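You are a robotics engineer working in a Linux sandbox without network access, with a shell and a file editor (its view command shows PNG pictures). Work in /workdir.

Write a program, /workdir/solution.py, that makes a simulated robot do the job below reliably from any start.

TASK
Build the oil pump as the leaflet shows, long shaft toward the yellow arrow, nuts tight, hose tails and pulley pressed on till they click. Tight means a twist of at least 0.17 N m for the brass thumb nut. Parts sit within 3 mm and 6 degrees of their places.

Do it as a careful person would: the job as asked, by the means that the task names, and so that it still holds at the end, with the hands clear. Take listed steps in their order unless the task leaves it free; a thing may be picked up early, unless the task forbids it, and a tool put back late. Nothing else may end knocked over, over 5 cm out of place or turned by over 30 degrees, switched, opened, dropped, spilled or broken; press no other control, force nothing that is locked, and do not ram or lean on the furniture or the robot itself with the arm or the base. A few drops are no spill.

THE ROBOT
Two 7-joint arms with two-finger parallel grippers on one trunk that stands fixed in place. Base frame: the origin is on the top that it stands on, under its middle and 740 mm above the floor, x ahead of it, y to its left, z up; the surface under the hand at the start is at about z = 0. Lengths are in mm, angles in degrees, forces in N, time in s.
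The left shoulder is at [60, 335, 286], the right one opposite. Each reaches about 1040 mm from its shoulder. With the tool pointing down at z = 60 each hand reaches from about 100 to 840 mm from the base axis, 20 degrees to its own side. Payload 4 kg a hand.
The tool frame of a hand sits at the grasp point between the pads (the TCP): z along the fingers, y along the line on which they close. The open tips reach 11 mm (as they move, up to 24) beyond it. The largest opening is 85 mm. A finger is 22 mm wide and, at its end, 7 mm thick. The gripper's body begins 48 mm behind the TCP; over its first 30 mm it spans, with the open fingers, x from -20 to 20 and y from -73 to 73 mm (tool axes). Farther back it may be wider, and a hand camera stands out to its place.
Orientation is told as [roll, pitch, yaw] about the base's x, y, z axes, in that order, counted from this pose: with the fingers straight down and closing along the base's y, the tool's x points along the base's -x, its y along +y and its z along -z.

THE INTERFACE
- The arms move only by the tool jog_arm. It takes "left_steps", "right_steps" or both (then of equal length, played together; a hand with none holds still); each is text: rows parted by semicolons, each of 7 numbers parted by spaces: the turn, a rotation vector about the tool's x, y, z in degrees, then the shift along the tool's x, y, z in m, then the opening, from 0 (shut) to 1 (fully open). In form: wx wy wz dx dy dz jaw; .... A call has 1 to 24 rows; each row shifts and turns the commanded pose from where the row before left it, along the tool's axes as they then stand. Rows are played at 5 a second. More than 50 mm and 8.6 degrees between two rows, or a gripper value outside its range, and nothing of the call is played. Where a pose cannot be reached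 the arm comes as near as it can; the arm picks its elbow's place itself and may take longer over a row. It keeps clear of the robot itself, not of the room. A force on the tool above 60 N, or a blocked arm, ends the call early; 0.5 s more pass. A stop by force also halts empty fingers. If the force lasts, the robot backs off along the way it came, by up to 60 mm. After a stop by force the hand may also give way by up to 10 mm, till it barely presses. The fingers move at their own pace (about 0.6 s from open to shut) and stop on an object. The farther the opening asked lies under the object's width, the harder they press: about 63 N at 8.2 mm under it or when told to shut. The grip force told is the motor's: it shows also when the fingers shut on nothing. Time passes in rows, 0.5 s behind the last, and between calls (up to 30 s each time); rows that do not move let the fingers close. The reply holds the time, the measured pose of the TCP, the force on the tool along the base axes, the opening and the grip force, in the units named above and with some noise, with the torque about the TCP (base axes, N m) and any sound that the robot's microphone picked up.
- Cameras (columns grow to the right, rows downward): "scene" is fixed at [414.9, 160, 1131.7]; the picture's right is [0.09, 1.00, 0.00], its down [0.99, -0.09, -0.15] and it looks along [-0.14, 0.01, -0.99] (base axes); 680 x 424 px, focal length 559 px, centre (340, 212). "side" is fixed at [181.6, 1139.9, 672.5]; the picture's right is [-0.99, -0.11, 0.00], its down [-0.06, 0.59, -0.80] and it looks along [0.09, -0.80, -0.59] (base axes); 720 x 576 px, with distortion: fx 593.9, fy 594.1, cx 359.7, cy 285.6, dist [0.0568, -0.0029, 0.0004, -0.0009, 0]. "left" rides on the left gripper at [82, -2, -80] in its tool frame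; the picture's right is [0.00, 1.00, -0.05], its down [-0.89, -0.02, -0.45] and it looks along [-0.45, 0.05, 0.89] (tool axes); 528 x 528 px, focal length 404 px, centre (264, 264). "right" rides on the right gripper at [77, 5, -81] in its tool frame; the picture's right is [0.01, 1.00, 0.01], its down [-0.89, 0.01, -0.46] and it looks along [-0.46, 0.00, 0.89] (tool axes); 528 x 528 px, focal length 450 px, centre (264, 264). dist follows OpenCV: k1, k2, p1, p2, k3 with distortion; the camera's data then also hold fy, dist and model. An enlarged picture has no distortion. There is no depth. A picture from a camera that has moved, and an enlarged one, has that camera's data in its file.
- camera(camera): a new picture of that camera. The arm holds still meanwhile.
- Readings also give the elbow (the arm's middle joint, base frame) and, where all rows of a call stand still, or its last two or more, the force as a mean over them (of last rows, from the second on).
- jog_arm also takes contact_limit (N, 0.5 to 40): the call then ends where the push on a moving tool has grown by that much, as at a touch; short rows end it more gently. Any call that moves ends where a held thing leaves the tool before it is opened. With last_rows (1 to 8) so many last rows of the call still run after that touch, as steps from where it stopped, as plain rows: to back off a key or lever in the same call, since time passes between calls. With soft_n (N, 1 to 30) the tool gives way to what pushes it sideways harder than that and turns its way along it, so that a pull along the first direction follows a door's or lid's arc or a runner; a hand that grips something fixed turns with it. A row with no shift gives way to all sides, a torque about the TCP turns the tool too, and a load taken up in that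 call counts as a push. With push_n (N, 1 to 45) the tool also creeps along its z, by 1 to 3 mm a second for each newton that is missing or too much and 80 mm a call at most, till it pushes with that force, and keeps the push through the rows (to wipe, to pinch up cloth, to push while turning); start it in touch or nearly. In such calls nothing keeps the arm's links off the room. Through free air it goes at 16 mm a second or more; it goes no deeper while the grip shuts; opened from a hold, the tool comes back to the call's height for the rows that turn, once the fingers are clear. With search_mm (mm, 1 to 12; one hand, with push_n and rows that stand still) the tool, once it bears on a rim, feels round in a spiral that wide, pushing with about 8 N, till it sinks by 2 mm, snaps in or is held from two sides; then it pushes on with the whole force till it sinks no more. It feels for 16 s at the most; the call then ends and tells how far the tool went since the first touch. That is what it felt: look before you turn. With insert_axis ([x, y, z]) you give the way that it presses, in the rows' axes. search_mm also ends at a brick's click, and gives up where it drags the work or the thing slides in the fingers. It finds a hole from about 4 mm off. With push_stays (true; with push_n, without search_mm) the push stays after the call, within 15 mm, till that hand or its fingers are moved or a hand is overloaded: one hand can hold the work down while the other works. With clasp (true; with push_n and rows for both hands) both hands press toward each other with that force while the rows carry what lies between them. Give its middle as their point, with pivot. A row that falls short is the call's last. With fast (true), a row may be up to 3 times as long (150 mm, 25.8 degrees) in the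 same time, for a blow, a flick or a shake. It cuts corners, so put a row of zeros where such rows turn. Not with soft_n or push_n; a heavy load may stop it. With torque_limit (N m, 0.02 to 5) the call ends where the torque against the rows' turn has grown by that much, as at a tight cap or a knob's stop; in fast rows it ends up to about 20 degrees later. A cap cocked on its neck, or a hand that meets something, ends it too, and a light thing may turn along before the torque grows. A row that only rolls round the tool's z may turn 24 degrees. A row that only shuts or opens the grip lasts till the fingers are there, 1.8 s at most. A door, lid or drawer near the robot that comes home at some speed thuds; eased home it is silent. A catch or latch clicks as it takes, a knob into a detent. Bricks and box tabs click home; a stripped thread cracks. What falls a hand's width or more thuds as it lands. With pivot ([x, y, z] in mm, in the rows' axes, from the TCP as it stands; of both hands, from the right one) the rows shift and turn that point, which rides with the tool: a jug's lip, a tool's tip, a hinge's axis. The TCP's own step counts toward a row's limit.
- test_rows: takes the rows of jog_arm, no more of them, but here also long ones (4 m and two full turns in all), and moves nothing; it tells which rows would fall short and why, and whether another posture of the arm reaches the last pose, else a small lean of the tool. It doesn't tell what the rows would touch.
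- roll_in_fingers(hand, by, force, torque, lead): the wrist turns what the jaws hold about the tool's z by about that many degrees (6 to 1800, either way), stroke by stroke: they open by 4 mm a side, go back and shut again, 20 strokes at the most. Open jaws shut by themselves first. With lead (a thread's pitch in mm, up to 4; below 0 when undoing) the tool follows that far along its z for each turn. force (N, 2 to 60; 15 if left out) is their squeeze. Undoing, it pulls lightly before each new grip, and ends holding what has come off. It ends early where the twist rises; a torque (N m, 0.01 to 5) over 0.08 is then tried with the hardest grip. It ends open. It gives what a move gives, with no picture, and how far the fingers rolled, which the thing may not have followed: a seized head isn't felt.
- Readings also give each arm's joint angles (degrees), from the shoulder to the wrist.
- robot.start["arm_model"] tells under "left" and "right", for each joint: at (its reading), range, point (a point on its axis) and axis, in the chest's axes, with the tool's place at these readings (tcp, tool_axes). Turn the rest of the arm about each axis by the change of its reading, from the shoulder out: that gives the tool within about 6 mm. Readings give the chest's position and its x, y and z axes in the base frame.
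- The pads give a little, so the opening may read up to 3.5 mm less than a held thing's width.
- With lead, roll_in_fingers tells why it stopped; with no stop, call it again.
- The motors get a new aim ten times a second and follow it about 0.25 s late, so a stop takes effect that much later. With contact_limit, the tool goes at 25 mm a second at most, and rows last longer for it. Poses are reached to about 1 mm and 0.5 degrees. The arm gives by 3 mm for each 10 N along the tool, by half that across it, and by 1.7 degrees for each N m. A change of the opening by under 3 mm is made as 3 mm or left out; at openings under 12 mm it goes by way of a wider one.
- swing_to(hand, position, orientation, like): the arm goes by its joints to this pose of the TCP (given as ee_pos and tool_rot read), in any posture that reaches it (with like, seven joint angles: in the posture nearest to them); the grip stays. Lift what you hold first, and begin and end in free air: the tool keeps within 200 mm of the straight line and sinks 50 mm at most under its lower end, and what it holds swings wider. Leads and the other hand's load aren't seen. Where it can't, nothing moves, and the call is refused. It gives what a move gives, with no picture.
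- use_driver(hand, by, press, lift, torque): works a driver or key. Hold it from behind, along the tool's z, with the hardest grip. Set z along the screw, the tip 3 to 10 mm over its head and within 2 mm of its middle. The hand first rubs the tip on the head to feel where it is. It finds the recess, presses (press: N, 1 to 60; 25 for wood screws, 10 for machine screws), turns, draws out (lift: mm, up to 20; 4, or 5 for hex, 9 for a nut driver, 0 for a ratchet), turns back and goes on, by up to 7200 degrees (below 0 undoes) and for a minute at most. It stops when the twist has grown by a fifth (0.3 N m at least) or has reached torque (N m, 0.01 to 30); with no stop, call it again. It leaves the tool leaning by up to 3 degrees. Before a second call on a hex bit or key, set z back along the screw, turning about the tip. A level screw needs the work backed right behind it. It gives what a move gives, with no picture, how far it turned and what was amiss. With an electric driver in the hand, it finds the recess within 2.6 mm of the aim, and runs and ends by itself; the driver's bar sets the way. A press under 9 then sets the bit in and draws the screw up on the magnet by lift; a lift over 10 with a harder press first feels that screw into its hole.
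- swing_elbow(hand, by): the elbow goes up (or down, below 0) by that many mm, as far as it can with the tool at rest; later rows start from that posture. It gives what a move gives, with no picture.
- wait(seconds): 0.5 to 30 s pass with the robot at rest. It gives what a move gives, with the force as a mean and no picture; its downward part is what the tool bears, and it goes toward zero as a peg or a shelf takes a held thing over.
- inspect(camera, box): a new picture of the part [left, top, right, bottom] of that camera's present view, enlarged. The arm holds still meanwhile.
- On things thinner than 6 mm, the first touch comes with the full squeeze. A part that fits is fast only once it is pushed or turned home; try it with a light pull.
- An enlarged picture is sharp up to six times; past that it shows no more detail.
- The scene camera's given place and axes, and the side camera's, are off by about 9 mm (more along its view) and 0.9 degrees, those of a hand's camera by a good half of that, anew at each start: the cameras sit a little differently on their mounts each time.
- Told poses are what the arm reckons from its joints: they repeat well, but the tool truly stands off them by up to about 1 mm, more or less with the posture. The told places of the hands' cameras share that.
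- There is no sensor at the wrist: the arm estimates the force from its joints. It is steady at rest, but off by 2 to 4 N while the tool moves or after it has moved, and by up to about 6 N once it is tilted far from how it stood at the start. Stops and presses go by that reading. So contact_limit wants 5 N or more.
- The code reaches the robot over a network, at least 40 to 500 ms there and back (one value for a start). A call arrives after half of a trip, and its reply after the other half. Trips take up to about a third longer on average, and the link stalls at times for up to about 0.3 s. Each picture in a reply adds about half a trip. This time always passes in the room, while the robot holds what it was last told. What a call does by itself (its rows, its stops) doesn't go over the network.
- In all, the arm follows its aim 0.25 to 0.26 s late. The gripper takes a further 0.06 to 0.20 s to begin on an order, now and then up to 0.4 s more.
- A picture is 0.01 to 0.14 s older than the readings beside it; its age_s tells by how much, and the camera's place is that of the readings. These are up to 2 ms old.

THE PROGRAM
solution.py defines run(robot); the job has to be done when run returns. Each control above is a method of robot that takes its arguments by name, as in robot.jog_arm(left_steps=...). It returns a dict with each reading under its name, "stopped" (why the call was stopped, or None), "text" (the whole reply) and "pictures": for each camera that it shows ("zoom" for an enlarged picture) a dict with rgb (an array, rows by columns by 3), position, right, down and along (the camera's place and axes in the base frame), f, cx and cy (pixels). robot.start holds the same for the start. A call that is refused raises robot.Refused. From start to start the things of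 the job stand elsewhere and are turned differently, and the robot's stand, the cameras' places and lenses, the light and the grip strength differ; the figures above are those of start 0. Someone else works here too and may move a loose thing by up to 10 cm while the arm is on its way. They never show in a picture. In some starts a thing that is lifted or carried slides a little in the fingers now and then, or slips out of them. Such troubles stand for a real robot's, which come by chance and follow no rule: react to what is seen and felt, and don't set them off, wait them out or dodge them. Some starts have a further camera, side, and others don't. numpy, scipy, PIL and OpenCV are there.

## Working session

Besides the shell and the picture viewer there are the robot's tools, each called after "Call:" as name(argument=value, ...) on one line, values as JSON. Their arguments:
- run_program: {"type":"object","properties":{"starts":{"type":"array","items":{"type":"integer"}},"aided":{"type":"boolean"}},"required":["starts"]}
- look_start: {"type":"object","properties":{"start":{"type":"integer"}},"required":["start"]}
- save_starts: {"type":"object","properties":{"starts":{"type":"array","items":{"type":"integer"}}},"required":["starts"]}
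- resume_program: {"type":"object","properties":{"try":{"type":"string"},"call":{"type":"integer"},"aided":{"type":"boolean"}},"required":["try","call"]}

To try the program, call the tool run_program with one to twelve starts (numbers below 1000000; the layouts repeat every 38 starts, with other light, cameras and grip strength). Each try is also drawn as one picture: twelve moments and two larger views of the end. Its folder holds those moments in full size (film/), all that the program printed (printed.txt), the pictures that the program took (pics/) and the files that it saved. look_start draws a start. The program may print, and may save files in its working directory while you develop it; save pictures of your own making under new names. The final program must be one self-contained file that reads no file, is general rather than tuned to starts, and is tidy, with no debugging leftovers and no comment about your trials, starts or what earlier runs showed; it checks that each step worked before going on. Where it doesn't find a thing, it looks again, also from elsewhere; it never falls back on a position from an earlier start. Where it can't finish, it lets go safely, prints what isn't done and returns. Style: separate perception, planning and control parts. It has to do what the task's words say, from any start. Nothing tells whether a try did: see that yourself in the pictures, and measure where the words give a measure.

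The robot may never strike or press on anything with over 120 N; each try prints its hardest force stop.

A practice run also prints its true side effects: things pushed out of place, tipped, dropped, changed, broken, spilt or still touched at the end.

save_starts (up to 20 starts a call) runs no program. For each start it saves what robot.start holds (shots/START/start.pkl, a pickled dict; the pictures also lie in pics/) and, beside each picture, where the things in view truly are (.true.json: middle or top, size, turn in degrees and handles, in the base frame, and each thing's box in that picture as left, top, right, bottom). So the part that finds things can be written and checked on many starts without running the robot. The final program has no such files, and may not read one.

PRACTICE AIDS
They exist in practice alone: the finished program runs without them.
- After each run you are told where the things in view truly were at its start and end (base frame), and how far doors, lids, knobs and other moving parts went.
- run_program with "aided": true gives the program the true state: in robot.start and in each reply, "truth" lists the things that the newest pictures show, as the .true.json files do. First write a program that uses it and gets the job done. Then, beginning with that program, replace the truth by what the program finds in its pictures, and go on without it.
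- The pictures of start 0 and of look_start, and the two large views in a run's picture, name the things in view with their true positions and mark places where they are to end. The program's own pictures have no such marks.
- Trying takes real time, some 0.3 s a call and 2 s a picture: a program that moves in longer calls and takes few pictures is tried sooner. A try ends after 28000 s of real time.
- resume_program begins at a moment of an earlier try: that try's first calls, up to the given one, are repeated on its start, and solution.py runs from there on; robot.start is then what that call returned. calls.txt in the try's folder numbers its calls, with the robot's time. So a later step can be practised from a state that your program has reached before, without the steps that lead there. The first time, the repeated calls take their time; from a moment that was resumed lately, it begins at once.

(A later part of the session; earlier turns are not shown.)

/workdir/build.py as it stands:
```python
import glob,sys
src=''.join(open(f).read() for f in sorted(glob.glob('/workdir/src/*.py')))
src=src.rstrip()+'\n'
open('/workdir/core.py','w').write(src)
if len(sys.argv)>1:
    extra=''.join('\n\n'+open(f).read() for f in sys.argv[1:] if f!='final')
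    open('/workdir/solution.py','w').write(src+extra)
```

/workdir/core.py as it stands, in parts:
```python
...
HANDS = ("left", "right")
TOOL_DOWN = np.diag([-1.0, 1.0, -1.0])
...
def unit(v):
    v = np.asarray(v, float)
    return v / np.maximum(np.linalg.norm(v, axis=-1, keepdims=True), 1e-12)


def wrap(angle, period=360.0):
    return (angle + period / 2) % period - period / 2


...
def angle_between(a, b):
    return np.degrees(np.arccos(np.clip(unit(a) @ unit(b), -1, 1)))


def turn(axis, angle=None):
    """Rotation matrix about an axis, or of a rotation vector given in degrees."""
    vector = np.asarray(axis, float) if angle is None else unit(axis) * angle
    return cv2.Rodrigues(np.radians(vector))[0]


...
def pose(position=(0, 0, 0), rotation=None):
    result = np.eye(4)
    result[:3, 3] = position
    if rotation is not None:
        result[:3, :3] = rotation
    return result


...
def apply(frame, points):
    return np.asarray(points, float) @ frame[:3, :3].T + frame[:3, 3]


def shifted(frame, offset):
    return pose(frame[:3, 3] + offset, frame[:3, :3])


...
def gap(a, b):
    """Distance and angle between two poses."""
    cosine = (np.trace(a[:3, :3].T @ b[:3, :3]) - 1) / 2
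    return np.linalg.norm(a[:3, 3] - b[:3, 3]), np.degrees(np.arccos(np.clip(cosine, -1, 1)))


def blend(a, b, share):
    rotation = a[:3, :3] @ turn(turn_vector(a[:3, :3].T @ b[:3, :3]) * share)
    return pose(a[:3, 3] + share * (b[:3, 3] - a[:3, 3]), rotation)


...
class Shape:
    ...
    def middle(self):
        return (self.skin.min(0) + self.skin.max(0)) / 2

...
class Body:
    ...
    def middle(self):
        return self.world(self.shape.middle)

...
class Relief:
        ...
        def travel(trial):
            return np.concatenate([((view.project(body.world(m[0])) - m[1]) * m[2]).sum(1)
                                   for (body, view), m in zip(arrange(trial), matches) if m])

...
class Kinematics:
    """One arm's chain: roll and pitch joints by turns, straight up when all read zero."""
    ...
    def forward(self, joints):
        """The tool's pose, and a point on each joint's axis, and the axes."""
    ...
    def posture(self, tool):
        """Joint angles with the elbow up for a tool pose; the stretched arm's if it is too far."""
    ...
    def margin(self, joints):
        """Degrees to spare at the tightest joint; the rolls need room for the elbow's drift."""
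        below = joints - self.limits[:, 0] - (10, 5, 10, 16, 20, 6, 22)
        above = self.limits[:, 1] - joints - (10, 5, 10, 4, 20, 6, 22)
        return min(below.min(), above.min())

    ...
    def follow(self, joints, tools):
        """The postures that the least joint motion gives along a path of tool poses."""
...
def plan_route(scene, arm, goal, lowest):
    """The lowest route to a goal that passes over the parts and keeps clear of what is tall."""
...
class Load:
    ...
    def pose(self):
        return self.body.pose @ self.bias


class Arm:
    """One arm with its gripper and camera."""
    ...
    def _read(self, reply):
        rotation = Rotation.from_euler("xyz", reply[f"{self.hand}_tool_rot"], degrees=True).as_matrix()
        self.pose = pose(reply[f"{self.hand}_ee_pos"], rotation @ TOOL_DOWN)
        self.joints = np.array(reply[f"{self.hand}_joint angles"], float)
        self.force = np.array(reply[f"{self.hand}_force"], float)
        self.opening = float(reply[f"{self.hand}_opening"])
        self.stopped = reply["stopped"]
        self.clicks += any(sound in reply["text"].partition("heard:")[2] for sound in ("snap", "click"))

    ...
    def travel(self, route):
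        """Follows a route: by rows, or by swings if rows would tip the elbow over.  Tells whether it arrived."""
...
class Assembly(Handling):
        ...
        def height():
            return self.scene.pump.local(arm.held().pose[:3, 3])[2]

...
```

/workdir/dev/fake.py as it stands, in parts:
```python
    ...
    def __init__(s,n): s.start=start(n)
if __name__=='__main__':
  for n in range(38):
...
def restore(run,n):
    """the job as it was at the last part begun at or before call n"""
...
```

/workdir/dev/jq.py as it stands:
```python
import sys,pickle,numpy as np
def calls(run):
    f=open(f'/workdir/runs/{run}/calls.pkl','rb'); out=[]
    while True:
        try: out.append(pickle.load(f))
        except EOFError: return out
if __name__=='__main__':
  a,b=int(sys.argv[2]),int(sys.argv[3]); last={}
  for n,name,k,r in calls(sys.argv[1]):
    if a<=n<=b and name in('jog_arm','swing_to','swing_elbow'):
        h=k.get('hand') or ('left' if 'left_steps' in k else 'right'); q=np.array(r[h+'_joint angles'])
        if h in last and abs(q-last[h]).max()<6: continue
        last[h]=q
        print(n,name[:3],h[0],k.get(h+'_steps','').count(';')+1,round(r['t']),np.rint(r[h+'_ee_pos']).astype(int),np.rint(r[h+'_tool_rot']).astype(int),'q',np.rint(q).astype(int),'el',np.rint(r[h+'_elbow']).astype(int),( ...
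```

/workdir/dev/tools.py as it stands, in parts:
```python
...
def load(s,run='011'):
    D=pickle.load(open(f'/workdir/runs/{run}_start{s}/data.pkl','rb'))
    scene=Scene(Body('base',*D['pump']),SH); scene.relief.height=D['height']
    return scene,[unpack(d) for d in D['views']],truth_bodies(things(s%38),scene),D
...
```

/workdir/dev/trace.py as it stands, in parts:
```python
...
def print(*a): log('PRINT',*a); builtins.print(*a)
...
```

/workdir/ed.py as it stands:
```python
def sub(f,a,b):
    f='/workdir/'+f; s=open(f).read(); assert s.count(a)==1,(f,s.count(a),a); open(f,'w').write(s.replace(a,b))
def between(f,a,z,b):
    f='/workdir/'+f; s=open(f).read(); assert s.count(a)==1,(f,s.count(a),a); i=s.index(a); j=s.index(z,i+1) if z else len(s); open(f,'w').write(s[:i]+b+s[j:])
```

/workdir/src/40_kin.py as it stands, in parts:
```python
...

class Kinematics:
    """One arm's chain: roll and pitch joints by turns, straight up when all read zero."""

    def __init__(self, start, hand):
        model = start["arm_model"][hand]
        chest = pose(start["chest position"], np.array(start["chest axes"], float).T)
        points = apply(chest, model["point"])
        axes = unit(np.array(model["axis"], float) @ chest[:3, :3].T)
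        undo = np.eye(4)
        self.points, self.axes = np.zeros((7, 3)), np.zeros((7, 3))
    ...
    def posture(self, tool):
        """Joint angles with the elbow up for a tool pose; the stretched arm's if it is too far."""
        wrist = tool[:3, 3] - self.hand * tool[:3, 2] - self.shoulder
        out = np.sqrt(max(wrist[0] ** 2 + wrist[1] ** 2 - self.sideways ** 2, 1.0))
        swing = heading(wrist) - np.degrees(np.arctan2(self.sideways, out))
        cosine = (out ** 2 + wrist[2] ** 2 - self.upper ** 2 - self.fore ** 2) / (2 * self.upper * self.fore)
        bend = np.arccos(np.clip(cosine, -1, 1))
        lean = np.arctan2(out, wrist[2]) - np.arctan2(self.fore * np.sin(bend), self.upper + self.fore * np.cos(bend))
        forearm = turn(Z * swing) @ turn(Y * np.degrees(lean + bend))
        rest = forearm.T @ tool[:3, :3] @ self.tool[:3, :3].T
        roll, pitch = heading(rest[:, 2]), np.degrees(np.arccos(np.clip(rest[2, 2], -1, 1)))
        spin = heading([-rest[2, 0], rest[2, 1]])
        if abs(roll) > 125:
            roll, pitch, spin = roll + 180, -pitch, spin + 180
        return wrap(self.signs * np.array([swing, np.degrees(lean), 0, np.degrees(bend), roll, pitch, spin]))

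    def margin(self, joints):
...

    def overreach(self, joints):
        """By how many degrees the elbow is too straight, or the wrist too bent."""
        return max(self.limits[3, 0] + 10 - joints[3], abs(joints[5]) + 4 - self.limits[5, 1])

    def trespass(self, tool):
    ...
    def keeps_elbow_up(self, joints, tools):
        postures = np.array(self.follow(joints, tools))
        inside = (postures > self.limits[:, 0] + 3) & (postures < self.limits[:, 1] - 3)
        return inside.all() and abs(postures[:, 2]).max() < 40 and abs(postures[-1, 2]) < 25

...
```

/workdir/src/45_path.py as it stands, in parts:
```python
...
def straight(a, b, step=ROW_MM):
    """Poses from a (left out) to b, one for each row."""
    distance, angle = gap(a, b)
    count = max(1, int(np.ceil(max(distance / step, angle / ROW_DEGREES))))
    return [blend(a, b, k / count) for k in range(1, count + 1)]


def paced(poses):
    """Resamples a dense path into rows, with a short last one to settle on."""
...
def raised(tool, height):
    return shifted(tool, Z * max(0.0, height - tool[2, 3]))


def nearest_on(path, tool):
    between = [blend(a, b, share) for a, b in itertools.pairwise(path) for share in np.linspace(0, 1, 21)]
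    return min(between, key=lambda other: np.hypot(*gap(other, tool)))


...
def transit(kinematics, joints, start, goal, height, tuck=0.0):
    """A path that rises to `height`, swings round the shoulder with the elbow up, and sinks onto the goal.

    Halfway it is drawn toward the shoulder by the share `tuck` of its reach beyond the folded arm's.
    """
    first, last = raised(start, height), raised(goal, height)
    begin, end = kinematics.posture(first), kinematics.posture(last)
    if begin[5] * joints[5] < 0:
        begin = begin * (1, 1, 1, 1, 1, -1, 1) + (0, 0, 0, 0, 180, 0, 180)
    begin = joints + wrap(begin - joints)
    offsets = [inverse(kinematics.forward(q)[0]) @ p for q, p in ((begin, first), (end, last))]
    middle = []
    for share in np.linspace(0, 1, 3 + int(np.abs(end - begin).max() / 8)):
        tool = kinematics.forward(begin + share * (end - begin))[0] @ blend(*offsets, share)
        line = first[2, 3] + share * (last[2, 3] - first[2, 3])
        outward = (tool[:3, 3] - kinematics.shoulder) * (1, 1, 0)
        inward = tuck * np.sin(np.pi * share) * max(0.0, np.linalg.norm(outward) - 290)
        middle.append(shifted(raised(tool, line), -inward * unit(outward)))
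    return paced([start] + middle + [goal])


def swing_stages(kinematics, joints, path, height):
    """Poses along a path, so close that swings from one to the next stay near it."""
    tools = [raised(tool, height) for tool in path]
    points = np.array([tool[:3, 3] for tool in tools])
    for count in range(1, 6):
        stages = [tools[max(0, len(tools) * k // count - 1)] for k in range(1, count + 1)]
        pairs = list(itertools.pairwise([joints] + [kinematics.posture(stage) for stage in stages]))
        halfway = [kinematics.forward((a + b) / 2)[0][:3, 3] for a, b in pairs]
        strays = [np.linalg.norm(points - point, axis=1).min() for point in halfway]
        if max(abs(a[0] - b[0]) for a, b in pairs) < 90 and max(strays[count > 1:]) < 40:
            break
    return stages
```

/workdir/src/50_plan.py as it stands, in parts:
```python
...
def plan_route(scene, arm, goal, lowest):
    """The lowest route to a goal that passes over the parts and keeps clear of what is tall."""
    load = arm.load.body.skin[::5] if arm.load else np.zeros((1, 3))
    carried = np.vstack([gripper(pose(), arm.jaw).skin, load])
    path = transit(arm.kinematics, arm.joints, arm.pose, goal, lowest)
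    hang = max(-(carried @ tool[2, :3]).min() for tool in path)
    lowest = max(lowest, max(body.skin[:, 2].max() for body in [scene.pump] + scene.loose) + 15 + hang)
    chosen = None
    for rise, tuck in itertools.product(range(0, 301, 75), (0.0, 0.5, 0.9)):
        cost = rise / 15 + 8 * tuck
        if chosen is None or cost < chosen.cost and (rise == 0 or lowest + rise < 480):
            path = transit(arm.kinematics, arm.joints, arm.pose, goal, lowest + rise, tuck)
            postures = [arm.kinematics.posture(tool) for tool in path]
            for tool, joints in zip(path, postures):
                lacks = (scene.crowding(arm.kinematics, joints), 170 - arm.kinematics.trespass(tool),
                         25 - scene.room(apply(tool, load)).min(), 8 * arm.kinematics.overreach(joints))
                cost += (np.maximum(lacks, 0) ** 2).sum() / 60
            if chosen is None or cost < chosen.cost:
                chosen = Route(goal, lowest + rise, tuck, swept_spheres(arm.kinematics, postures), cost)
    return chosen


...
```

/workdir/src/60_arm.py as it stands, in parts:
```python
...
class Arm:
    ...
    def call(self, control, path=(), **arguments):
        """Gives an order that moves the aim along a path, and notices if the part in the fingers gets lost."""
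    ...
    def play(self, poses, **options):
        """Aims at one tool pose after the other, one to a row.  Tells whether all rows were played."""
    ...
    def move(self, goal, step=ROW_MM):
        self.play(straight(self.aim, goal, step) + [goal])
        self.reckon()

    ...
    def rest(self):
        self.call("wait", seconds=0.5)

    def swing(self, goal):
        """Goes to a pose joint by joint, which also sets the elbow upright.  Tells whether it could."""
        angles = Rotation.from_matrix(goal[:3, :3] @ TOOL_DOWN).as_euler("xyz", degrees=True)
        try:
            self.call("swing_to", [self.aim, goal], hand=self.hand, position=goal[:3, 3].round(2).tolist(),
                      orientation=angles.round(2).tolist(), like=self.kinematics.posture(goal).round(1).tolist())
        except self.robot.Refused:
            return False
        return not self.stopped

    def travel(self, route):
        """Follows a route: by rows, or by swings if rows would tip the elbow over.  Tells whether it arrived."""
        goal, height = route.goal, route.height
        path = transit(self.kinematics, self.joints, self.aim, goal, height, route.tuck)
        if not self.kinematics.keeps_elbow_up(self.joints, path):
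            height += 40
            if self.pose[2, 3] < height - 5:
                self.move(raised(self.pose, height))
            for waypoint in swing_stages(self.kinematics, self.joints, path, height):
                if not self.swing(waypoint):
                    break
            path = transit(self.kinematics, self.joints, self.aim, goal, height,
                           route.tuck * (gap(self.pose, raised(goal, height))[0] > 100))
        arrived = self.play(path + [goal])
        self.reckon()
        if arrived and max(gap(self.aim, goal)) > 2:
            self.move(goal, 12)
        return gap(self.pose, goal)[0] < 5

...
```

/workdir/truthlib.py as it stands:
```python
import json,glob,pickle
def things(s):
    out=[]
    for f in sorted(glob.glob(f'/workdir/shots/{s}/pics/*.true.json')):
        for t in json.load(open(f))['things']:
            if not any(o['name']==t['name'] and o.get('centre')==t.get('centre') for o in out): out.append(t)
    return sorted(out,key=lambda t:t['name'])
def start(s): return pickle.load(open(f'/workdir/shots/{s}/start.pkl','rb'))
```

```bash
cd /workdir/dev && for f in $(grep -l REFUSED ../runs/02[456]*/log.txt); do r=$(basename $(dirname $f)); for n in $(grep REFUSED $f | awk '{print substr($2,2)}'); do echo "== $r $n"; python3 jq.py $r $((n-4)) $((n+3)); done; done 2>&1 | cut -c1-190
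```

```text
== 024_start66 570
566 jog r 3 1233 [ 175 -529  370] [ 0  0 40] q [-57 -12   2 105   0  87 -80] el [  10 -263  698] 
567 swi l 1 1235 [384 360 384] [ -2  -2 160] q [-3  2  0 90  3 88 22] el [ 73 336 706] 
568 swi l 1 1237 [365 190 361] [ -3  -5 102] q [26  4 -4 93  6 84 47] el [ 88 322 706] 
569 swi l 1 1240 [ 412 -102  336] [-1 -8 53] q [55 37  0 50  8 96 73] el [209 126 622] 
571 jog l 19 1244 [ 409 -201  112] [ 0 -9 42] q [60 56 -2 54 10 73 74] el [238  31 523] 
== 025_start1031 625
622 jog r 6 1483 [358 200  49] [   0   36 -122] q [ 71  45  14 111  29 -14 -36] el [163 -49 581] 
623 jog l 4 1485 [290 331 370] [   0    0 -100] q [ 33 -14  24 106   6  87 -89] el [-19 388 695] 
624 jog r 5 1486 [359 200 209] [   0   36 -122] q [ 52  27 -13 104  31  15 -31] el [ 182 -184  661] 
626 jog r 19 1491 [ 445 -199  125] [  1 -60 -70] q [ 42  52 -16 101  57  85  18] el [ 306 -112  549] 
== 025_start1058 595
591 jog l 6 1200 [ 499 -419   47] [  0  52 121] q [ 58  68  -3  64 -25  -4  27] el [271   3 445] 
592 jog l 5 1202 [ 498 -419  199] [  0  52 121] q [ 64  54   9  62 -26  13  20] el [218  25 529] 
593 swi l 1 1204 [ 473 -313  200] [  9  54 134] q [57 42  0 91 -4 -8 -3] el [218  94 596] 
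594 swi l 1 1207 [366 -70 204] [ 39  50 171] q [ 47  25  -2 144   6 -48 -28] el [184 204 668] 
596 jog l 19 1211 [339 -47 127] [   0  -45 -114] q [ 36  38  16 113 -70  60 -35] el [273 180 616] 
== 025_start1060 269
266 jog l 6 448 [ 279 -225   48] [  0  30 112] q [ 68  43   0 107   9  -1  -9] el [172  63 591] 
267 jog l 5 450 [ 278 -225  217] [  0  30 112] q [64 26 -7 99  7 26 -6] el [147 166 664] 
268 swi l 1 452 [ 278 -175  217] [  1  36 110] q [ 61  20  -3 114 -18  12  23] el [132 209 682] 
270 jog l 15 456 [520  -2 153] [ 0 30 95] q [ 19  36  -4  96 -38  41  91] el [294 255 628] 
== 025_start1062 590
586 jog r 1 1226 [528 316  20] [   0   51 -120] q [ 26  77 -52  80 -43 -28  90] el [ 431 -157  383] 
589 jog r 7 1230 [529 315 278] [   0   51 -120] q [  25   53  -57   73 -104  -31  138] el [ 364 -196  544] 
591 jog r 24 1236 [279   2 230] [  2 -45 132] q [  7  28 -26 107 -36  64 -57] el [ 258 -312  657] 
592 jog r 4 1238 [279   2 124] [  2 -45 132] q [  8  41 -24 112 -37  50 -47] el [ 332 -296  605] 
== 026_start88 523
521 jog r 5 1198 [-113 -309  432] [-10   3  -2] q [148 -19  -3 100 -12 101  25] el [ 181 -398  683] 
522 swi r 1 1203 [  34 -175  432] [  11  -14 -145] q [ 86  -9  -3  94  -5 112 -54] el [  61 -397  701] 
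524 jog r 23 1208 [ 161 -217  430] [ 27   8 120] q [ 106   -6   54   94    1  118 -115] el [  79 -368  705] 
== 026_start88 1189
1185 jog r 1 2762 [585 487  14] [   0   60 -120] q [  49   91  -38   27 -105  -10  144] el [340 -16 283] 
1188 jog r 7 2773 [584 488 274] [   0   60 -120] q [  48   74  -58   23 -113  -34  167] el [335 -35 407] 
1190 jog r 24 2781 [358 -89 524] [-121   74  118] q [ -92   37 -121  144   43  -36  -20] el [  36 -579  625] stopped in row 17 (right hand): the arm was blocked (upper a
1192 jog r 24 2793 [587 316 324] [  8 -36  13] q [ 55  60 -13  18  32  72 135] el [271 -35 499] 
== 026_start88 1191
1187 jog r 6 2764 [585 487  38] [   0   60 -120] q [  49   88  -38   29 -105  -11  143] el [343 -19 303] 
1188 jog r 7 2773 [584 488 274] [   0   60 -120] q [  48   74  -58   23 -113  -34  167] el [335 -35 407] 
1190 jog r 24 2781 [358 -89 524] [-121   74  118] q [ -92   37 -121  144   43  -36  -20] el [  36 -579  625] stopped in row 17 (right hand): the arm was blocked (upper a
1192 jog r 24 2793 [587 316 324] [  8 -36  13] q [ 55  60 -13  18  32  72 135] el [271 -35 499] 
1193 jog r 9 2796 [521 344  45] [  0 -30  30] q [ 58  69 -10  45  36  44 129] el [274   0 436] 
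== 026_start91 815
811 swi l 1 1845 [255 540 414] [  -2  -28 -150] q [-40  15   1  76   7 116  13] el [140 404 692] 
812 swi l 1 1849 [387 240 414] [ -8  19 160] q [ 21 -10  -2 100   9  72  -6] el [-10 363 699] 
813 swi l 1 1852 [ 477 -108  413] [ -5  44 135] q [ 51  12   0  90  16  37 -17] el [118 267 698] 
814 swi l 1 1856 [ 454 -508  414] [  1  58 123] q [ 67  60  -1  15  11  49 -12] el [207  -3 497] 
816 jog l 11 1858 [ 450 -522  413] [  1  58 122] q [ 68  66  -1   2  11  54 -11] el [210 -24 457] 
817 swi l 1 1862 [ 401 -404  378] [  1  59 124] q [ 69  36   1  70  31  18 -37] el [152 101 626] 
818 swi l 1 1868 [ 336 -258  310] [  0  59 125] q [ 71  22   1 110 -52 -16  42] el [114 186 677] 
== 026_start96 1867
1868 jog l 24 3522 [-87 103 374] [11  3  8] q [120  -1   6  96  -8  93  59] el [ 67 331 707] 
== 026_start99 203
199 jog r 6 521 [ 569 -420  264] [  0 -30  46] q [-28  24  -2  93 -33  59 -91] el [ 205 -415  671] 
200 swi r 1 524 [ 531 -341  264] [-17 -27  77] q [-20  15  -1 107 -38  49 -65] el [ 159 -373  693] 
201 swi r 1 528 [ 383 -219  264] [-39  -2 131] q [-10  -8  -2 137 -54  38   0] el [  -2 -324  702] 
202 swi r 1 534 [409 -30 264] [-38  35 177] q [  30    4   -1  136 -119   17   93] el [  89 -320  706] 
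204 jog r 23 540 [302 -68 266] [ -28   40 -161] q [-61 -31 -53 145 -82  66  83] el [ -56 -141  644] 
206 jog r 12 546 [411  25 212] [   0   46 -154] q [ -69  -43  -96  128 -102   28   69] el [-55 -63 590] 
== 026_start99 205
201 swi r 1 528 [ 383 -219  264] [-39  -2 131] q [-10  -8  -2 137 -54  38   0] el [  -2 -324  702] 
202 swi r 1 534 [409 -30 264] [-38  35 177] q [  30    4   -1  136 -119   17   93] el [  89 -320  706] 
204 jog r 23 540 [302 -68 266] [ -28   40 -161] q [-61 -31 -53 145 -82  66  83] el [ -56 -141  644] 
206 jog r 12 546 [411  25 212] [   0   46 -154] q [ -69  -43  -96  128 -102   28   69] el [-55 -63 590] 
208 jog r 16 553 [502 434  44] [   0   60 -120] q [ -97  -85 -115   64 -141   35   83] el [ 99  88 314] 
== 026_start99 207
204 jog r 23 540 [302 -68 266] [ -28   40 -161] q [-61 -31 -53 145 -82  66  83] el [ -56 -141  644] 
206 jog r 12 546 [411  25 212] [   0   46 -154] q [ -69  -43  -96  128 -102   28   69] el [-55 -63 590] 
208 jog r 16 553 [502 434  44] [   0   60 -120] q [ -97  -85 -115   64 -141   35   83] el [ 99  88 314] 
== 026_start99 216
212 jog r 1 559 [501 434  20] [  -2   61 -121] q [ -97  -89 -114   64 -147   36   85] el [ 98  89 289] 
214 jog r 4 562 [501 433  64] [  -2   61 -121] q [ -97  -84 -115   66 -140   36   83] el [ 96  88 326] 
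215 jog r 6 565 [502 432 264] [  -2   61 -122] q [ -97  -65 -113   63 -108   39   61] el [ 93  53 458] 
217 jog r 24 571 [ 315 -542  362] [   8    6 -152] q [-137  -20  -68  100  -25   81  100] el [ 163 -222  679] 
218 jog r 5 573 [ 172 -528  369] [   0    0 -160] q [-134  -21  -47  104  -15   91  109] el [ 162 -215  677] 
== 026_start99 1682
1679 jog r 6 3976 [508 354  48] [   0   47 -120] q [ 50  63 -10  74 -45  -4  55] el [303 -47 480] 
1680 jog r 4 3977 [508 354 183] [   0   48 -120] q [ 64  50  16  72 -52  16  46] el [209 -41 553] 
1681 swi r 1 3981 [496 221 182] [  -4   50 -133] q [ 51  38   0 101   0 -10  -3] el [ 226 -132  618] 
1683 jog r 23 3987 [323 -83 115] [  0 -60 123] q [  6  48   4 114 -55  72 -15] el [ 369 -302  570] 
```

```bash
cd /workdir/dev && export OMP_NUM_THREADS=1; cat q6.py; python3 - <<'E'
from fake import *
k=Kinematics(start(0),'right'); print(k.limits,k.upper,k.fore,k.hand,k.sideways,k.signs,k.shoulder)
E
python3 jq.py 026_start88 405 420 | cut -c1-200;python3 jq.py 026_start88 495 526 | cut -c1-200; python3 jq.py 026_start88 1170 1190 | cut -c1-200
```

```text
from fake import *
from servo import calls,P
np.set_printoptions(precision=0,floatmode='maxprec')
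# crowding actually met during a run
lim=float(sys.argv[1])
for run in sys.argv[2:]:
  c=restore(run,9999); out=[]; sc=c.scene
  for n,name,k,r in calls(run):
    if name in('jog_arm','swing_to'):
        h=k.get('hand') or ('left' if 'left_steps' in k else 'right'); a=c.arms[h]; q=np.array(r[h+'_joint angles'])
        x=sc.crowding(a.kinematics,q)
        if x>lim and not(out and abs(out[-1][1]-x)<8 and n-out[-1][0]<14):
            C,R=a.kinematics.spheres(q); lack=R+15-sc.room(C); lack[:COLUMN]=-99; lack[COLUMN:UPPER_ARM]/=4; i=lack.argmax()
            out.append((n,round(x))); print(run,n,name[:3],h[0],round(x),'sph',i,C[i],'relief' if sc.relief.room(C[i]-Z*sc.bench)<=sc.room(C[i][None])[0]+1e-6 else 'mast',np.array(r[h+'_ee_pos']),np.array(r[h+'_tool_rot']))
[[-175.  175.]
 [-126.  126.]
 [-175.  175.]
 [   2.  145.]
 [-175.  175.]
 [-117.  117.]
 [-175.  175.]] 420.77285360134465 314.3738571247053 309.50001835836065 1.2250973816068154 [ 1.  1. -1.  1. -1.  1. -1.] [  59.933 -329.994  285.9  ]
406 jog l 11 884 [135 141 342] [-9 39 22] q [ 20  -6   3 119 -31  93 144] el [ 22 349 704] 
413 swi l 1 922 [389 520 370] [  0   0 130] q [-29   9   1  85   0  86  81] el [117 368 701] 
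415 swi r 1 927 [  84 -582  390] [ 7 10 87] q [-79 -14  -4 104   8  83 -19] el [  35 -228  693] stopped (right hand): the force on the tool passed its limit
416 jog r 13 930 [ -59 -382  377] [ 6 -4  0] q [-111  -24   20  111    9  100  -51] el [ 116 -168  670] 
497 jog r 10 1136 [ 196 -373  354] [25 22 38] q [ -39    2  -24  105    1  106 -132] el [  65 -342  706] 
504 swi r 1 1163 [  53 -501  287] [  0 -24 102] q [-76   1  11 115   4  88   8] el [  57 -340  707] 
506 jog r 13 1169 [-129 -381  168] [-13   9 171] q [-112   11   52  131   -1   56  157] el [  22 -405  698] 
508 jog r 4 1172 [-129 -381  282] [-12   9 171] q [-103   -6   49  117    9   81  141] el [  61 -292  705] 
509 swi r 1 1175 [ -34 -494  282] [ -12    6 -164] q [-109   -4    5  117    4   80  130] el [  65 -298  705] 
510 swi r 1 1178 [ 176 -471  282] [ -10    3 -125] q [-50  -8   1 119   0  78 106] el [  20 -292  703] 
511 swi r 1 1182 [ 224 -266  281] [ -8   2 -85] q [ 15 -11   0 122  -4  77  81] el [ -15 -355  699] 
512 swi r 1 1186 [  46 -156  282] [ -8   3 -45] q [ 79 -14  -2 124  -8  75  56] el [  46 -431  694] 
513 swi r 1 1190 [-114 -309  282] [-10   3  -2] q [148 -17  -4 126 -12  73  30] el [ 169 -391  688] 
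521 jog r 5 1198 [-113 -309  432] [-10   3  -2] q [148 -19  -3 100 -12 101  25] el [ 181 -398  683] 
522 swi r 1 1203 [  34 -175  432] [  11  -14 -145] q [ 86  -9  -3  94  -5 112 -54] el [  61 -397  701] 
524 jog r 23 1208 [ 161 -217  430] [ 27   8 120] q [ 106   -6   54   94    1  118 -115] el [  79 -368  705] 
1176 jog l 8 2707 [594 500 115] [  0   0 135] q [-16  44   3  78  -2  59  65] el [339 415 589] 
1178 jog l 14 2741 [250 659 370] [  0   0 160] q [-48   9  15  85  -2  86  83] el [101 384 701] 
1179 swi r 1 2747 [454  23 196] [   7   48 -135] q [ 47  21   2 131 -18 -22  16] el [ 166 -222  678] 
1180 swi r 1 2753 [547 420 181] [   0   60 -120] q [  57   59    3   63 -114    5  114] el [260 -31 503] 
1181 jog r 5 2755 [547 420  58] [   0   60 -119] q [  67   72   25   63 -141   21  122] el [223  36 413] 
1183 jog r 2 2758 [562 446  41] [   0   60 -120] q [  63   76   19   52 -132   14  117] el [251  32 383] 
1184 jog r 11 2760 [586 487  13] [   0   60 -120] q [  49   91  -38   27 -105  -10  144] el [340 -16 282] 
1188 jog r 7 2773 [584 488 274] [   0   60 -120] q [  48   74  -58   23 -113  -34  167] el [335 -35 407] 
1190 jog r 24 2781 [358 -89 524] [-121   74  118] q [ -92   37 -121  144   43  -36  -20] el [  36 -579  625] stopped in row 17 (right hand): the arm was blocked (upper a
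```

```bash
cd /workdir/dev && export OMP_NUM_THREADS=1; cat > t1.py <<'E'
from fake import *
from jq import calls
import os
out=[]
for d in sorted(glob.glob('/workdir/runs/02[456]_*')):
    run=os.path.basename(d); S=pickle.load(open(d+'/start.pkl','rb')); K={h:Kinematics(S,h) for h in HANDS}; last={h:np.array(S[h+'_joint angles']) for h in HANDS}
    try: C=calls(run)
    except Exception as e: print(run,e); continue
    for n,name,k,r in C:
        if name=='swing_to':
            h=k['hand']; a,b=last[h],np.array(r[h+'_joint angles'])
            P=np.array([K[h].forward(a+s*(b-a))[0][:3,3] for s in np.linspace(0,1,9)])
            sink=min(P[0,2],P[-1,2])-P[:,2].min(); stray=np.linalg.norm(P-np.linspace(P[0],P[-1],9),axis=1).max()
            out.append((sink,stray,abs(b-np.array(k['like'])).max(),run,n))
        for h in HANDS:
            if h+'_joint angles' in r: last[h]=np.array(r[h+'_joint angles'])
print(len(out))
for i in range(3): print([(round(o[i]),o[3][9:],o[4]) for o in sorted(out,key=lambda o:-o[i])[:12]])
E
python3 t1.py
```

```text
1345
[(40, '1059', 554), (35, '91', 1016), (34, '1055', 617), (33, '99', 1694), (31, '82', 750), (30, '96', 591), (30, '61', 592), (29, '91', 438), (29, '1061', 596), (27, '82', 860), (26, '66', 548), (26, '88', 295)]
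[(324, '96', 222), (267, '75', 617), (244, '99', 1241), (244, '88', 104), (221, '99', 1671), (188, '96', 976), (177, '55', 466), (177, '82', 64), (176, '1056', 188), (176, '82', 72), (175, '1050', 101), (171, '55', 867)]
[(135, '88', 505), (104, '1056', 153), (66, '55', 269), (45, '91', 174), (42, '1059', 747), (41, '1055', 600), (28, '82', 207), (22, '55', 61), (21, '99', 519), (21, '99', 1051), (21, '55', 466), (21, '1028', 679)]
```

```bash
cd /workdir/dev && export OMP_NUM_THREADS=1; cat > t2.py <<'E'
# Monte Carlo of travel between logged poses on a kinematic stand-in
from fake import *
from jq import calls
import os,collections
from multiprocessing import Pool
if not os.path.exists('poses.pkl'):
    Q={h:[] for h in HANDS}
    for d in sorted(glob.glob('/workdir/runs/02[0456]_*')):
        try: C=calls(os.path.basename(d))
        except Exception: continue
        for (n,name,k,r),nxt in zip(C,C[1:]):
            if name=='jog_arm':
                h='left' if 'left_steps' in k else 'right'; q=np.array(r[h+'_joint angles'])
                if abs(q[2])<70 and k[h+'_steps'].count(';')!=23 and (not Q[h] or abs(q-Q[h][-1])[:6].max()>12): Q[h].append(q)
    pickle.dump(Q,open('poses.pkl','wb'))
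Q=pickle.load(open('poses.pkl','rb'))
class Ref(Exception): pass
class Bot:
    Refused=Ref
    def __init__(s): s.start=start(0); s.K={h:Kinematics(s.start,h) for h in HANDS}; s.q={h:np.array(s.start[h+'_joint angles']) for h in HANDS}; s.ev=[]; s.trace=[]
    def reply(s,h):
        t=s.K[h].forward(s.q[h])[0]
        return {h+'_ee_pos':t[:3,3],h+'_tool_rot':Rotation.from_matrix(t[:3,:3]@TOOL_DOWN).as_euler('xyz',degrees=True),h+'_joint angles':s.q[h],h+'_force':[0,0,0],h+'_opening':85,'stopped':None,'text':''}
    def jog_arm(s,**k):
        h='left' if 'left_steps' in k else 'right'; K=s.K[h]; t=K.forward(s.q[h])[0]; s.ev.append('j')
        for w in k[h+'_steps'].split(';'):
            x=np.array(w.split(),float); t2=t@pose(x[3:6]*1000,turn(x[:3]))
            for sh in (.5,1):
                q=K.follow(s.q[h],[blend(t,t2,sh)])[0]; s.q[h]=np.clip(s.q[h]+np.clip(q-s.q[h],-25,25),K.limits[:,0],K.limits[:,1]); s.trace.append(s.q[h])
            t=t2
        return s.reply(h)
    def swing_to(s,hand,position,orientation,like):
        K=s.K[hand]; g=pose(position,Rotation.from_euler('xyz',orientation,degrees=True).as_matrix()@TOOL_DOWN); a=s.q[hand]; b=np.array(like)
        P=np.array([K.forward(a+x*(b-a))[0][:3,3] for x in np.linspace(0,1,9)])
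        why='reach' if not((b>K.limits[:,0])&(b<K.limits[:,1])).all() else 'sink' if min(P[0,2],P[-1,2])-P[:,2].min()>48 else ''
        if why: s.ev.append('R'+why); raise Ref
        s.ev.append('s'); s.q[hand]=K.follow(b,[g])[0]; return s.reply(hand)
    def swing_elbow(s,hand,by):
        K=s.K[hand]; q=s.q[hand]; g=K.forward(q)[0]; s.ev.append('E')
        for _ in range(80):
            t,p,ax=K.forward(q); J=np.vstack([np.cross(ax,t[:3,3]-p).T/1000,ax.T]); n=np.linalg.svd(J)[2][-1]
            c=[K.follow(q+x*n,[g])[0] for x in (3,-3)]; c=[x for x in c if ((x>K.limits[:,0])&(x<K.limits[:,1])).all()]+[q]
            b=max(c,key=lambda x:K.forward(x)[1][3,2])
            if b is q: break
            q=b
        s.q[hand]=q; return s.reply(hand)
C=restore('025_start1055',200)
def one(seed,show=False):
    rng=np.random.default_rng(seed); h=HANDS[seed%2]; bot=Bot(); K=bot.K[h]
    def pick(tilted,ok):
        while True:
            q=Q[h][rng.integers(len(Q[h]))]; t=K.forward(q)[0]
            if (not tilted or angle_between(t[:3,2],-Z)>35) and (not ok or K.margin(K.posture(t))>0): return q
    bot.q[h]=pick(seed%3>0,False); goal=K.forward(pick(seed%3>1,True))[0]; arm=Arm(bot,h); arm._read(bot.reply(h)); arm.aim=arm.pose; q0=arm.joints
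    sc=C.scene; sc.relief.height[:]=0
    route=plan_route(sc,arm,goal,150)
    if seed%5==0: route.tuck=.5 if seed%2 else .9
    ok=arm.travel(route); T=np.array(bot.trace); q3=abs(T[:,2]).max(); lim=((T<=K.limits[:,0])|(T>=K.limits[:,1])).any(0)
    if show: print(q0.round(),K.posture(goal).round(),route.height,route.tuck,bot.ev); print(T[::4].round())
    return seed,ok,round(q3-max(0,abs(q0[2])-40)),np.nonzero(lim)[0].tolist(),''.join(bot.ev),round(abs(arm.joints[2]))
if __name__=='__main__':
    if len(sys.argv)>2: one(int(sys.argv[1]),True); sys.exit()
    R=Pool(2).map(one,range(int(sys.argv[1])))
    print(len(Q['left']),len(Q['right']),'not arrived',sum(not r[1] for r in R),'q3>60',sum(r[2]>60 for r in R),'q3>85',sum(r[2]>85 for r in R),'end>40',sum(r[5]>40 for r in R),'limits',collections.Counter(j for r in R for j in r[3]),'reach',sum('reach' in r[4] for r in R),'sink',sum('sink' in r[4] for r in R),'swings',sum(r[4].replace('sink','').count('s') for r in R))
    print([r for r in R if not r[1] or r[2]>70][:25]); print([r[0] for r in R if 'sink' in r[4]][:12],[r[0] for r in R if 'reach' in r[4]][:12])
E
time python3 t2.py 600
```

```text
3907 3566 not arrived 0 q3>60 0 q3>85 0 end>40 2 limits Counter({5: 2}) reach 2 sink 5 swings 405
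[]
[85, 92, 295, 395, 566] [140, 595]
real	0m18.713s
user	0m33.826s
sys	0m0.486s
```

```bash
cd /workdir && export OMP_NUM_THREADS=1; cp -r src src_025_026 && python3 - <<'E'
from ed import *
sub('src/40_kin.py','''    def overreach(self, joints):
        """By how many degrees the elbow is too straight, or the wrist too bent."""
        return max(self.limits[3, 0] + 10 - joints[3], abs(joints[5]) + 4 - self.limits[5, 1])
''','''    def overbend(self, joints):
        """By how many degrees the wrist is too bent."""
        return abs(joints[5]) + 4 - self.limits[5, 1]

    def within_reach(self, tool):
        """The tool pose, shifted level until the elbow is neither too bent nor too straight."""
        wrist = apply(tool, (0, 0, -self.hand)) - self.shoulder
        bends = np.radians(self.limits[3, ::-1] + (-4, 14))
        spans = self.upper ** 2 + self.fore ** 2 + 2 * self.upper * self.fore * np.cos(bends) - wrist[2] ** 2
        outward = wrist * (1, 1, 0)
        return shifted(tool, unit(outward) * np.sqrt(max(0.0, np.clip(outward @ outward, *spans))) - outward)
''')
sub('src/50_plan.py','8 * arm.kinematics.overreach(joints)','8 * arm.kinematics.overbend(joints)')
sub('src/45_path.py','''def nearest_on(path, tool):''','''def ascent(kinematics, tool, height):
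    """A path up to a height: straight, as far as the arm reaches."""
    return [kinematics.within_reach(above) for above in straight(tool, raised(tool, height))]


def nearest_on(path, tool):''')
sub('src/45_path.py','''        middle.append(shifted(raised(tool, line), -inward * unit(outward)))
    return paced([start] + middle + [goal])''','''        middle.append(kinematics.within_reach(shifted(raised(tool, line), -inward * unit(outward))))
    return paced([start] + ascent(kinematics, start, height) + middle + ascent(kinematics, goal, height)[::-1] + [goal])''')
sub('src/45_path.py','''    tools = [raised(tool, height) for tool in path]''','''    tools = [kinematics.within_reach(raised(tool, height)) for tool in path]''')
sub('src/60_arm.py','''                self.move(raised(self.pose, height))
''','''                self.play(ascent(self.kinematics, self.pose, height))
''')
sub('src/60_arm.py','''route.tuck * (gap(self.pose, raised(goal, height))[0] > 100))''','''route.tuck * (gap(self.pose, raised(goal, height))[0] > 100))''')
E
python3 build.py; cd dev; python3 t2.py 1500; for s in 85 92 295 395 566; do python3 t2.py $s 1 | head -1; done
```

```text
3907 3566 not arrived 0 q3>60 1 q3>85 0 end>40 5 limits Counter({5: 5}) reach 2 sink 15 swings 1068
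[]
[85, 92, 140, 295, 395, 566, 692, 980, 1090, 1175, 1225, 1330] [595, 704]
[ 60.  70.   5.  63.  40.  -6. -43.] [ 60.  45.   0. 101.  -0.  35. -70.] 150 0.5 ['j', 's', 's', 'Rsink', 'j']
[ 36.  41.  19. 110. -49.  73. -17.] [ 64.  60.   0.  95. -48. -41.  21.] 150 0.0 ['j', 'Rsink', 'j']
[  48.   74.  -58.   23. -113.  -34.  167.] [-71.  -2.   0.  96.  15.  81. -75.] 159.75708063262175 0.5 ['s', 's', 'Rsink', 'j']
[ 66.  60.   6.  74.  56.  -2. -62.] [ -3.  33.   0. 106.  54. -16. -43.] 150 0.5 ['j', 's', 's', 's', 's', 'Rsink', 'j']
[ 69.  63.   9.  70.  19.  -3. -28.] [ -0.  47.   0. 119. -50.  68. -13.] 150 0.0 ['j', 'Rsink', 'j']
```

```bash
cd /workdir/dev && export OMP_NUM_THREADS=1; sed -i "s/        if why: s.ev.append('R'+why); raise Ref/        if len(sys.argv)>2: print('  swing',a.round(),b.round(),P[[0,4,8]].round().tolist(),why)\n        if why: s.ev.append('R'+why); raise Ref/; s/; print(T\[::4\].round())//" t2.py; for s in 85 92 140 295 395 566 595 704; do python3 t2.py $s 1; done
```

```text
  swing [ 49.  57. -20.  62.  46.  15. -33.] [ 58.  50.   0.  76. -94.   2.  92.] [[509.0, 409.0, 190.0], [451.0, 413.0, 183.0], [487.0, 376.0, 190.0]] 
  swing [ 59.  50.   1.  76. -96.   2.  92.] [ 61.  28.   0. 123. -23. -34.  -2.] [[487.0, 376.0, 190.0], [480.0, 239.0, 188.0], [416.0, 179.0, 245.0]] 
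  swing [ 61.  28.  -0. 123. -23. -34.  -2.] [  66.   21.    0.  123.   95.   32. -148.] [[417.0, 179.0, 245.0], [285.0, 135.0, 147.0], [412.0, 63.0, 217.0]] sink
[ 60.  70.   5.  63.  40.  -6. -43.] [ 60.  45.   0. 101.  -0.  35. -70.] 150 0.5 ['j', 's', 's', 'Rsink', 'j']
  swing [ 37.  33.  21. 107. -45.  81. -25.] [ 46.  33.   0.  97.  43.  60. -81.] [[276.0, 36.0, 190.0], [333.0, 161.0, 140.0], [512.0, 121.0, 189.0]] sink
[ 36.  41.  19. 110. -49.  73. -17.] [ 64.  60.   0.  95. -48. -41.  21.] 150 0.0 ['j', 'Rsink', 'j']
  swing [ 64.  55.  10.  62. -28.  13.  22.] [ 59.  45.   0.  91.  -1. -14.   5.] [[498.0, -419.0, 190.0], [499.0, -370.0, 189.0], [461.0, -338.0, 198.0]] 
  swing [ 59.  45.  -0.  91.  -1. -14.   5.] [ 55.  20.   0. 134.  11. -48.   7.] [[461.0, -338.0, 198.0], [420.0, -255.0, 254.0], [351.0, -165.0, 303.0]] 
  swing [ 55.  20.   0. 134.  11. -48.   7.] [  8.   2.   0. 141. -96.  78. 165.] [[352.0, -166.0, 303.0], [328.0, 100.0, 145.0], [285.0, -5.0, 428.0]] sink
[ 58.  70.  -4.  63. -25.  -5.  28.] [ 49.  31.   0.  71. -40.  84. 107.] 150 0.9 ['j', 's', 's', 'Rsink', 'j']
  swing [  48.   74.  -58.   23. -113.  -34.  167.] [ 40.  37.   0.  78. -27. -11.  19.] [[585.0, 488.0, 274.0], [649.0, 400.0, 404.0], [717.0, 185.0, 407.0]] 
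  swing [ 40.  37.  -0.  78. -27. -11.  19.] [ 14.   9.   0. 107.  15. -28. -32.] [[717.0, 185.0, 407.0], [738.0, 4.0, 503.0], [687.0, -132.0, 568.0]] 
  swing [ 14.   9.   0. 107.  15. -27. -32.] [-36.  -2.   0. 101. -64.  48.  31.] [[687.0, -132.0, 569.0], [655.0, -419.0, 473.0], [574.0, -444.0, 526.0]] sink
[  48.   74.  -58.   23. -113.  -34.  167.] [-71.  -2.   0.  96.  15.  81. -75.] 159.75708063262175 0.5 ['s', 's', 'Rsink', 'j']
  swing [ 53.  52. -20.  70.  57.  18. -47.] [ 57.  40.   0.  89.  10.   5. -11.] [[447.0, 395.0, 190.0], [439.0, 346.0, 180.0], [461.0, 288.0, 191.0]] 
  swing [ 57.  40.  -0.  89.  10.   5. -11.] [ 46.  27.   0. 114.  48.  -4. -46.] [[461.0, 288.0, 190.0], [478.0, 196.0, 194.0], [463.0, 109.0, 190.0]] 
  swing [ 45.  27.  -0. 114.  48.  -4. -46.] [  24.   19.    0.  129. -123.   15.  132.] [[463.0, 108.0, 190.0], [468.0, -25.0, 157.0], [491.0, -67.0, 190.0]] 
  swing [  24.   19.    0.  129. -123.   15.  132.] [   6.   26.    0.  119. -124.   19.  136.] [[490.0, -66.0, 190.0], [562.0, -116.0, 195.0], [626.0, -182.0, 198.0]] 
  swing [   7.   26.    0.  119. -124.   19.  136.] [ -3.  33.   0. 106.  54. -16. -43.] [[626.0, -182.0, 198.0], [644.0, -304.0, 156.0], [727.0, -290.0, 207.0]] sink
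[ 66.  60.   6.  74.  56.  -2. -62.] [ -3.  33.   0. 106.  54. -16. -43.] 150 0.5 ['j', 's', 's', 's', 's', 'Rsink', 'j']
  swing [ 65.  53.   0.  67.  22.  10. -24.] [ 26.  39.   0.  96. -73.  43.  29.] [[442.0, -427.0, 190.0], [508.0, -209.0, 124.0], [515.0, -119.0, 191.0]] sink
[ 69.  63.   9.  70.  19.  -3. -28.] [ -0.  47.   0. 119. -50.  68. -13.] 150 0.0 ['j', 'Rsink', 'j']
  swing [  56.   58.    1.   63. -108.    5.  110.] [ 55.  49.   0.  86.  26. -17. -12.] [[546.0, 420.0, 190.0], [557.0, 352.0, 173.0], [488.0, 357.0, 191.0]] 
  swing [ 55.  49.  -0.  86.  26. -17. -12.] [ 51.  30.   0. 124.  41. -34.  11.] [[488.0, 356.0, 190.0], [425.0, 279.0, 195.0], [338.0, 194.0, 199.0]] 
  swing [ 51.  30.  -0. 124.  41. -34.  11.] [  48.   20.    0.  128.  -95.   29. -180.] [[338.0, 194.0, 199.0], [385.0, 41.0, 129.0], [261.0, 115.0, 190.0]] reach
[  67.   72.   25.   63. -141.   21.  122.] [ 54.  27.   0. 120.  -0.  33. 137.] 150 0.5 ['j', 's', 's', 'Rreach', 'j']
  swing [ 82.  47.   8.  68.  33.  66. -99.] [ 59.  57.   0.  40.  -0. 105.  24.] [[365.0, -223.0, 190.0], [363.0, -167.0, 172.0], [340.0, -139.0, 190.0]] 
  swing [ 59.  57.   0.  40.  -0. 105.  24.] [ 43.  70.   0.  29. -36. 119. 131.] [[340.0, -139.0, 190.0], [327.0, -143.0, 177.0], [336.0, -147.0, 190.0]] reach
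[  82.   54.    9.   72.   35.   57. -106.] [ 43.  75.   0.  33. -34. 111. 137.] 150 0.0 ['j', 's', 'Rreach', 'j']
```

```bash
cd /workdir && export OMP_NUM_THREADS=1; python3 - <<'E'
from ed import *
sub('src/40_kin.py','''class Kinematics:
''','''def flipped(joints):
    """The other way in which the wrist holds the tool in the same pose."""
    return wrap(joints * (1, 1, 1, 1, 1, -1, 1) + (0, 0, 0, 0, 180, 0, 180))


class Kinematics:
''')
sub('src/40_kin.py','''        if abs(roll) > 125:
            roll, pitch, spin = roll + 180, -pitch, spin + 180
        return wrap(self.signs * np.array([swing, np.degrees(lean), 0, np.degrees(bend), roll, pitch, spin]))
''','''        joints = wrap(self.signs * np.array([swing, np.degrees(lean), 0, np.degrees(bend), roll, pitch, spin]))
        return flipped(joints) if abs(roll) > 125 else joints
''')
sub('src/45_path.py','''    if begin[5] * joints[5] < 0:
        begin = begin * (1, 1, 1, 1, 1, -1, 1) + (0, 0, 0, 0, 180, 0, 180)
    begin = joints + wrap(begin - joints)
''','''    begin = joints + wrap((flipped(begin) if begin[5] * joints[5] < 0 else begin) - joints)
''')
between('src/45_path.py','    return paced([start] + ascent',None,'''    up, down = (ascent(kinematics, tool, height) for tool in (start, goal))
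    return paced([start] + up + middle + down[::-1] + [goal])


def swing_stages(kinematics, joints, path, height):
    """Pairs of tool pose and posture along a path, so close that swings from one to the next stay near it."""
    tools = [kinematics.within_reach(raised(tool, height)) for tool in path]
    points = np.array([tool[:3, 3] for tool in tools])
    for count in range(1, 6):
        stages = [tools[max(0, len(tools) * k // count - 1)] for k in range(1, count + 1)]
        evenly = np.linspace(joints, kinematics.posture(tools[-1]), count + 1)[1:]
        postures = [min(posture, flipped(posture), key=lambda option: np.linalg.norm(option - even))
                    for posture, even in zip(map(kinematics.posture, stages), evenly)]
        pairs = list(itertools.pairwise([joints] + postures))
        halfway = [kinematics.forward((a + b) / 2)[0][:3, 3] for a, b in pairs]
        strays = [np.linalg.norm(points - point, axis=1).min() for point in halfway[count > 1:]]
        if max(abs(a[0] - b[0]) for a, b in pairs) < 90 and max(*strays, height - halfway[0][2]) < 40:
            break
    return zip(stages, postures)


''')
between('src/60_arm.py','    def swing(self, goal):','        arrived = self.play(path + [goal])','''    def swing(self, goal, posture):
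        """Goes to a pose joint by joint, which also sets the elbow upright.  Tells whether it could."""
        angles = Rotation.from_matrix(goal[:3, :3] @ TOOL_DOWN).as_euler("xyz", degrees=True)
        try:
            self.call("swing_to", [self.aim, goal], hand=self.hand, position=goal[:3, 3].round(2).tolist(),
                      orientation=angles.round(2).tolist(), like=posture.round(1).tolist())
        except self.robot.Refused:
            return False
        return not self.stopped

    def creep(self, path):
        """Plays a path row by row and lifts the elbow in between, until the rest of it is safe.  Gives that rest."""
        while path and not self.kinematics.keeps_elbow_up(self.joints, path):
            if abs(self.joints[2]) > 15:
                with contextlib.suppress(self.robot.Refused):
                    self.call("swing_elbow", hand=self.hand, by=300)
            if abs(self.kinematics.follow(self.joints, path[:1])[0][2]) > max(70, abs(self.joints[2])):
                return None
            if not self.play(path[:1]):
                return None
            path = path[1:]
        return path

    def travel(self, route):
        """Follows a route: by rows, or by swings if rows would tip the elbow over.  Tells whether it arrived."""
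        goal, height = route.goal, route.height
        path = transit(self.kinematics, self.joints, self.aim, goal, height, route.tuck)
        if not self.kinematics.keeps_elbow_up(self.joints, path):
            height += 40
            if self.pose[2, 3] < height - 5:
                self.play(ascent(self.kinematics, self.pose, height))
            swung = all(self.swing(*stage) for stage in swing_stages(self.kinematics, self.joints, path, height))
            path = transit(self.kinematics, self.joints, self.aim, goal, height, route.tuck * (not swung))
''')
E
python3 build.py; cd dev; python3 t2.py 1500
```

```text
3907 3566 not arrived 1 q3>60 0 q3>85 0 end>40 2 limits Counter({5: 5, 6: 2, 4: 1}) reach 1 sink 8 swings 1100
[(980, np.False_, 52, [4, 6], 'jssRsinkj', 52)]
[85, 140, 595, 980, 1175, 1235, 1330, 1480] [704]
```

```bash
cd /workdir && export OMP_NUM_THREADS=1; python3 - <<'E'
from ed import *
between('src/60_arm.py','    def swing(self, goal, posture):','        arrived = self.play(path + [goal])','''    def swing(self, goal, posture, splits=2):
        """Goes to a pose joint by joint, in halves if need be; this sets the elbow upright.  Tells whether it could."""
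        angles = Rotation.from_matrix(goal[:3, :3] @ TOOL_DOWN).as_euler("xyz", degrees=True)
        try:
            self.call("swing_to", [self.aim, goal], hand=self.hand, position=goal[:3, 3].round(2).tolist(),
                      orientation=angles.round(2).tolist(), like=posture.round(1).tolist())
        except self.robot.Refused:
            between = (self.joints + posture) / 2
            halfway = raised(self.kinematics.forward(between)[0], min(goal[2, 3], self.pose[2, 3]))
            stages = (self.kinematics.within_reach(halfway), between), (goal, posture)
            return splits > 0 and all(self.swing(*stage, splits - 1) for stage in stages)
        return not self.stopped

    def travel(self, route):
        """Follows a route: by rows, or by swings if rows would tip the elbow over.  Tells whether it arrived."""
        goal, height = route.goal, route.height
        path = transit(self.kinematics, self.joints, self.aim, goal, height, route.tuck)
        if not self.kinematics.keeps_elbow_up(self.joints, path):
            height += 40
            if self.pose[2, 3] < height - 5:
                self.play(ascent(self.kinematics, self.pose, height))
            for stage in swing_stages(self.kinematics, self.joints, path, height):
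                if not self.swing(*stage):
                    break
            if self.stopped:
                return False
            far = gap(self.pose, self.kinematics.within_reach(raised(goal, height)))[0] > 100
            path = transit(self.kinematics, self.joints, self.aim, goal, height, route.tuck * far)
''')
sub('dev/t2.py',"b=np.array(like)\n","b=np.array(like)\n        t0=K.forward(b)[0]; b=K.follow(b,straight(t0,g,20)+[g])[-1]\n")
E
python3 build.py; cd dev; python3 t2.py 3000
```

```text
3907 3566 not arrived 0 q3>60 0 q3>85 0 end>40 3 limits Counter({5: 7}) reach 2 sink 20 swings 2224
[]
[85, 140, 595, 980, 1175, 1235, 1330, 1480, 1615, 1621, 1649, 1832] [704, 1820]
```

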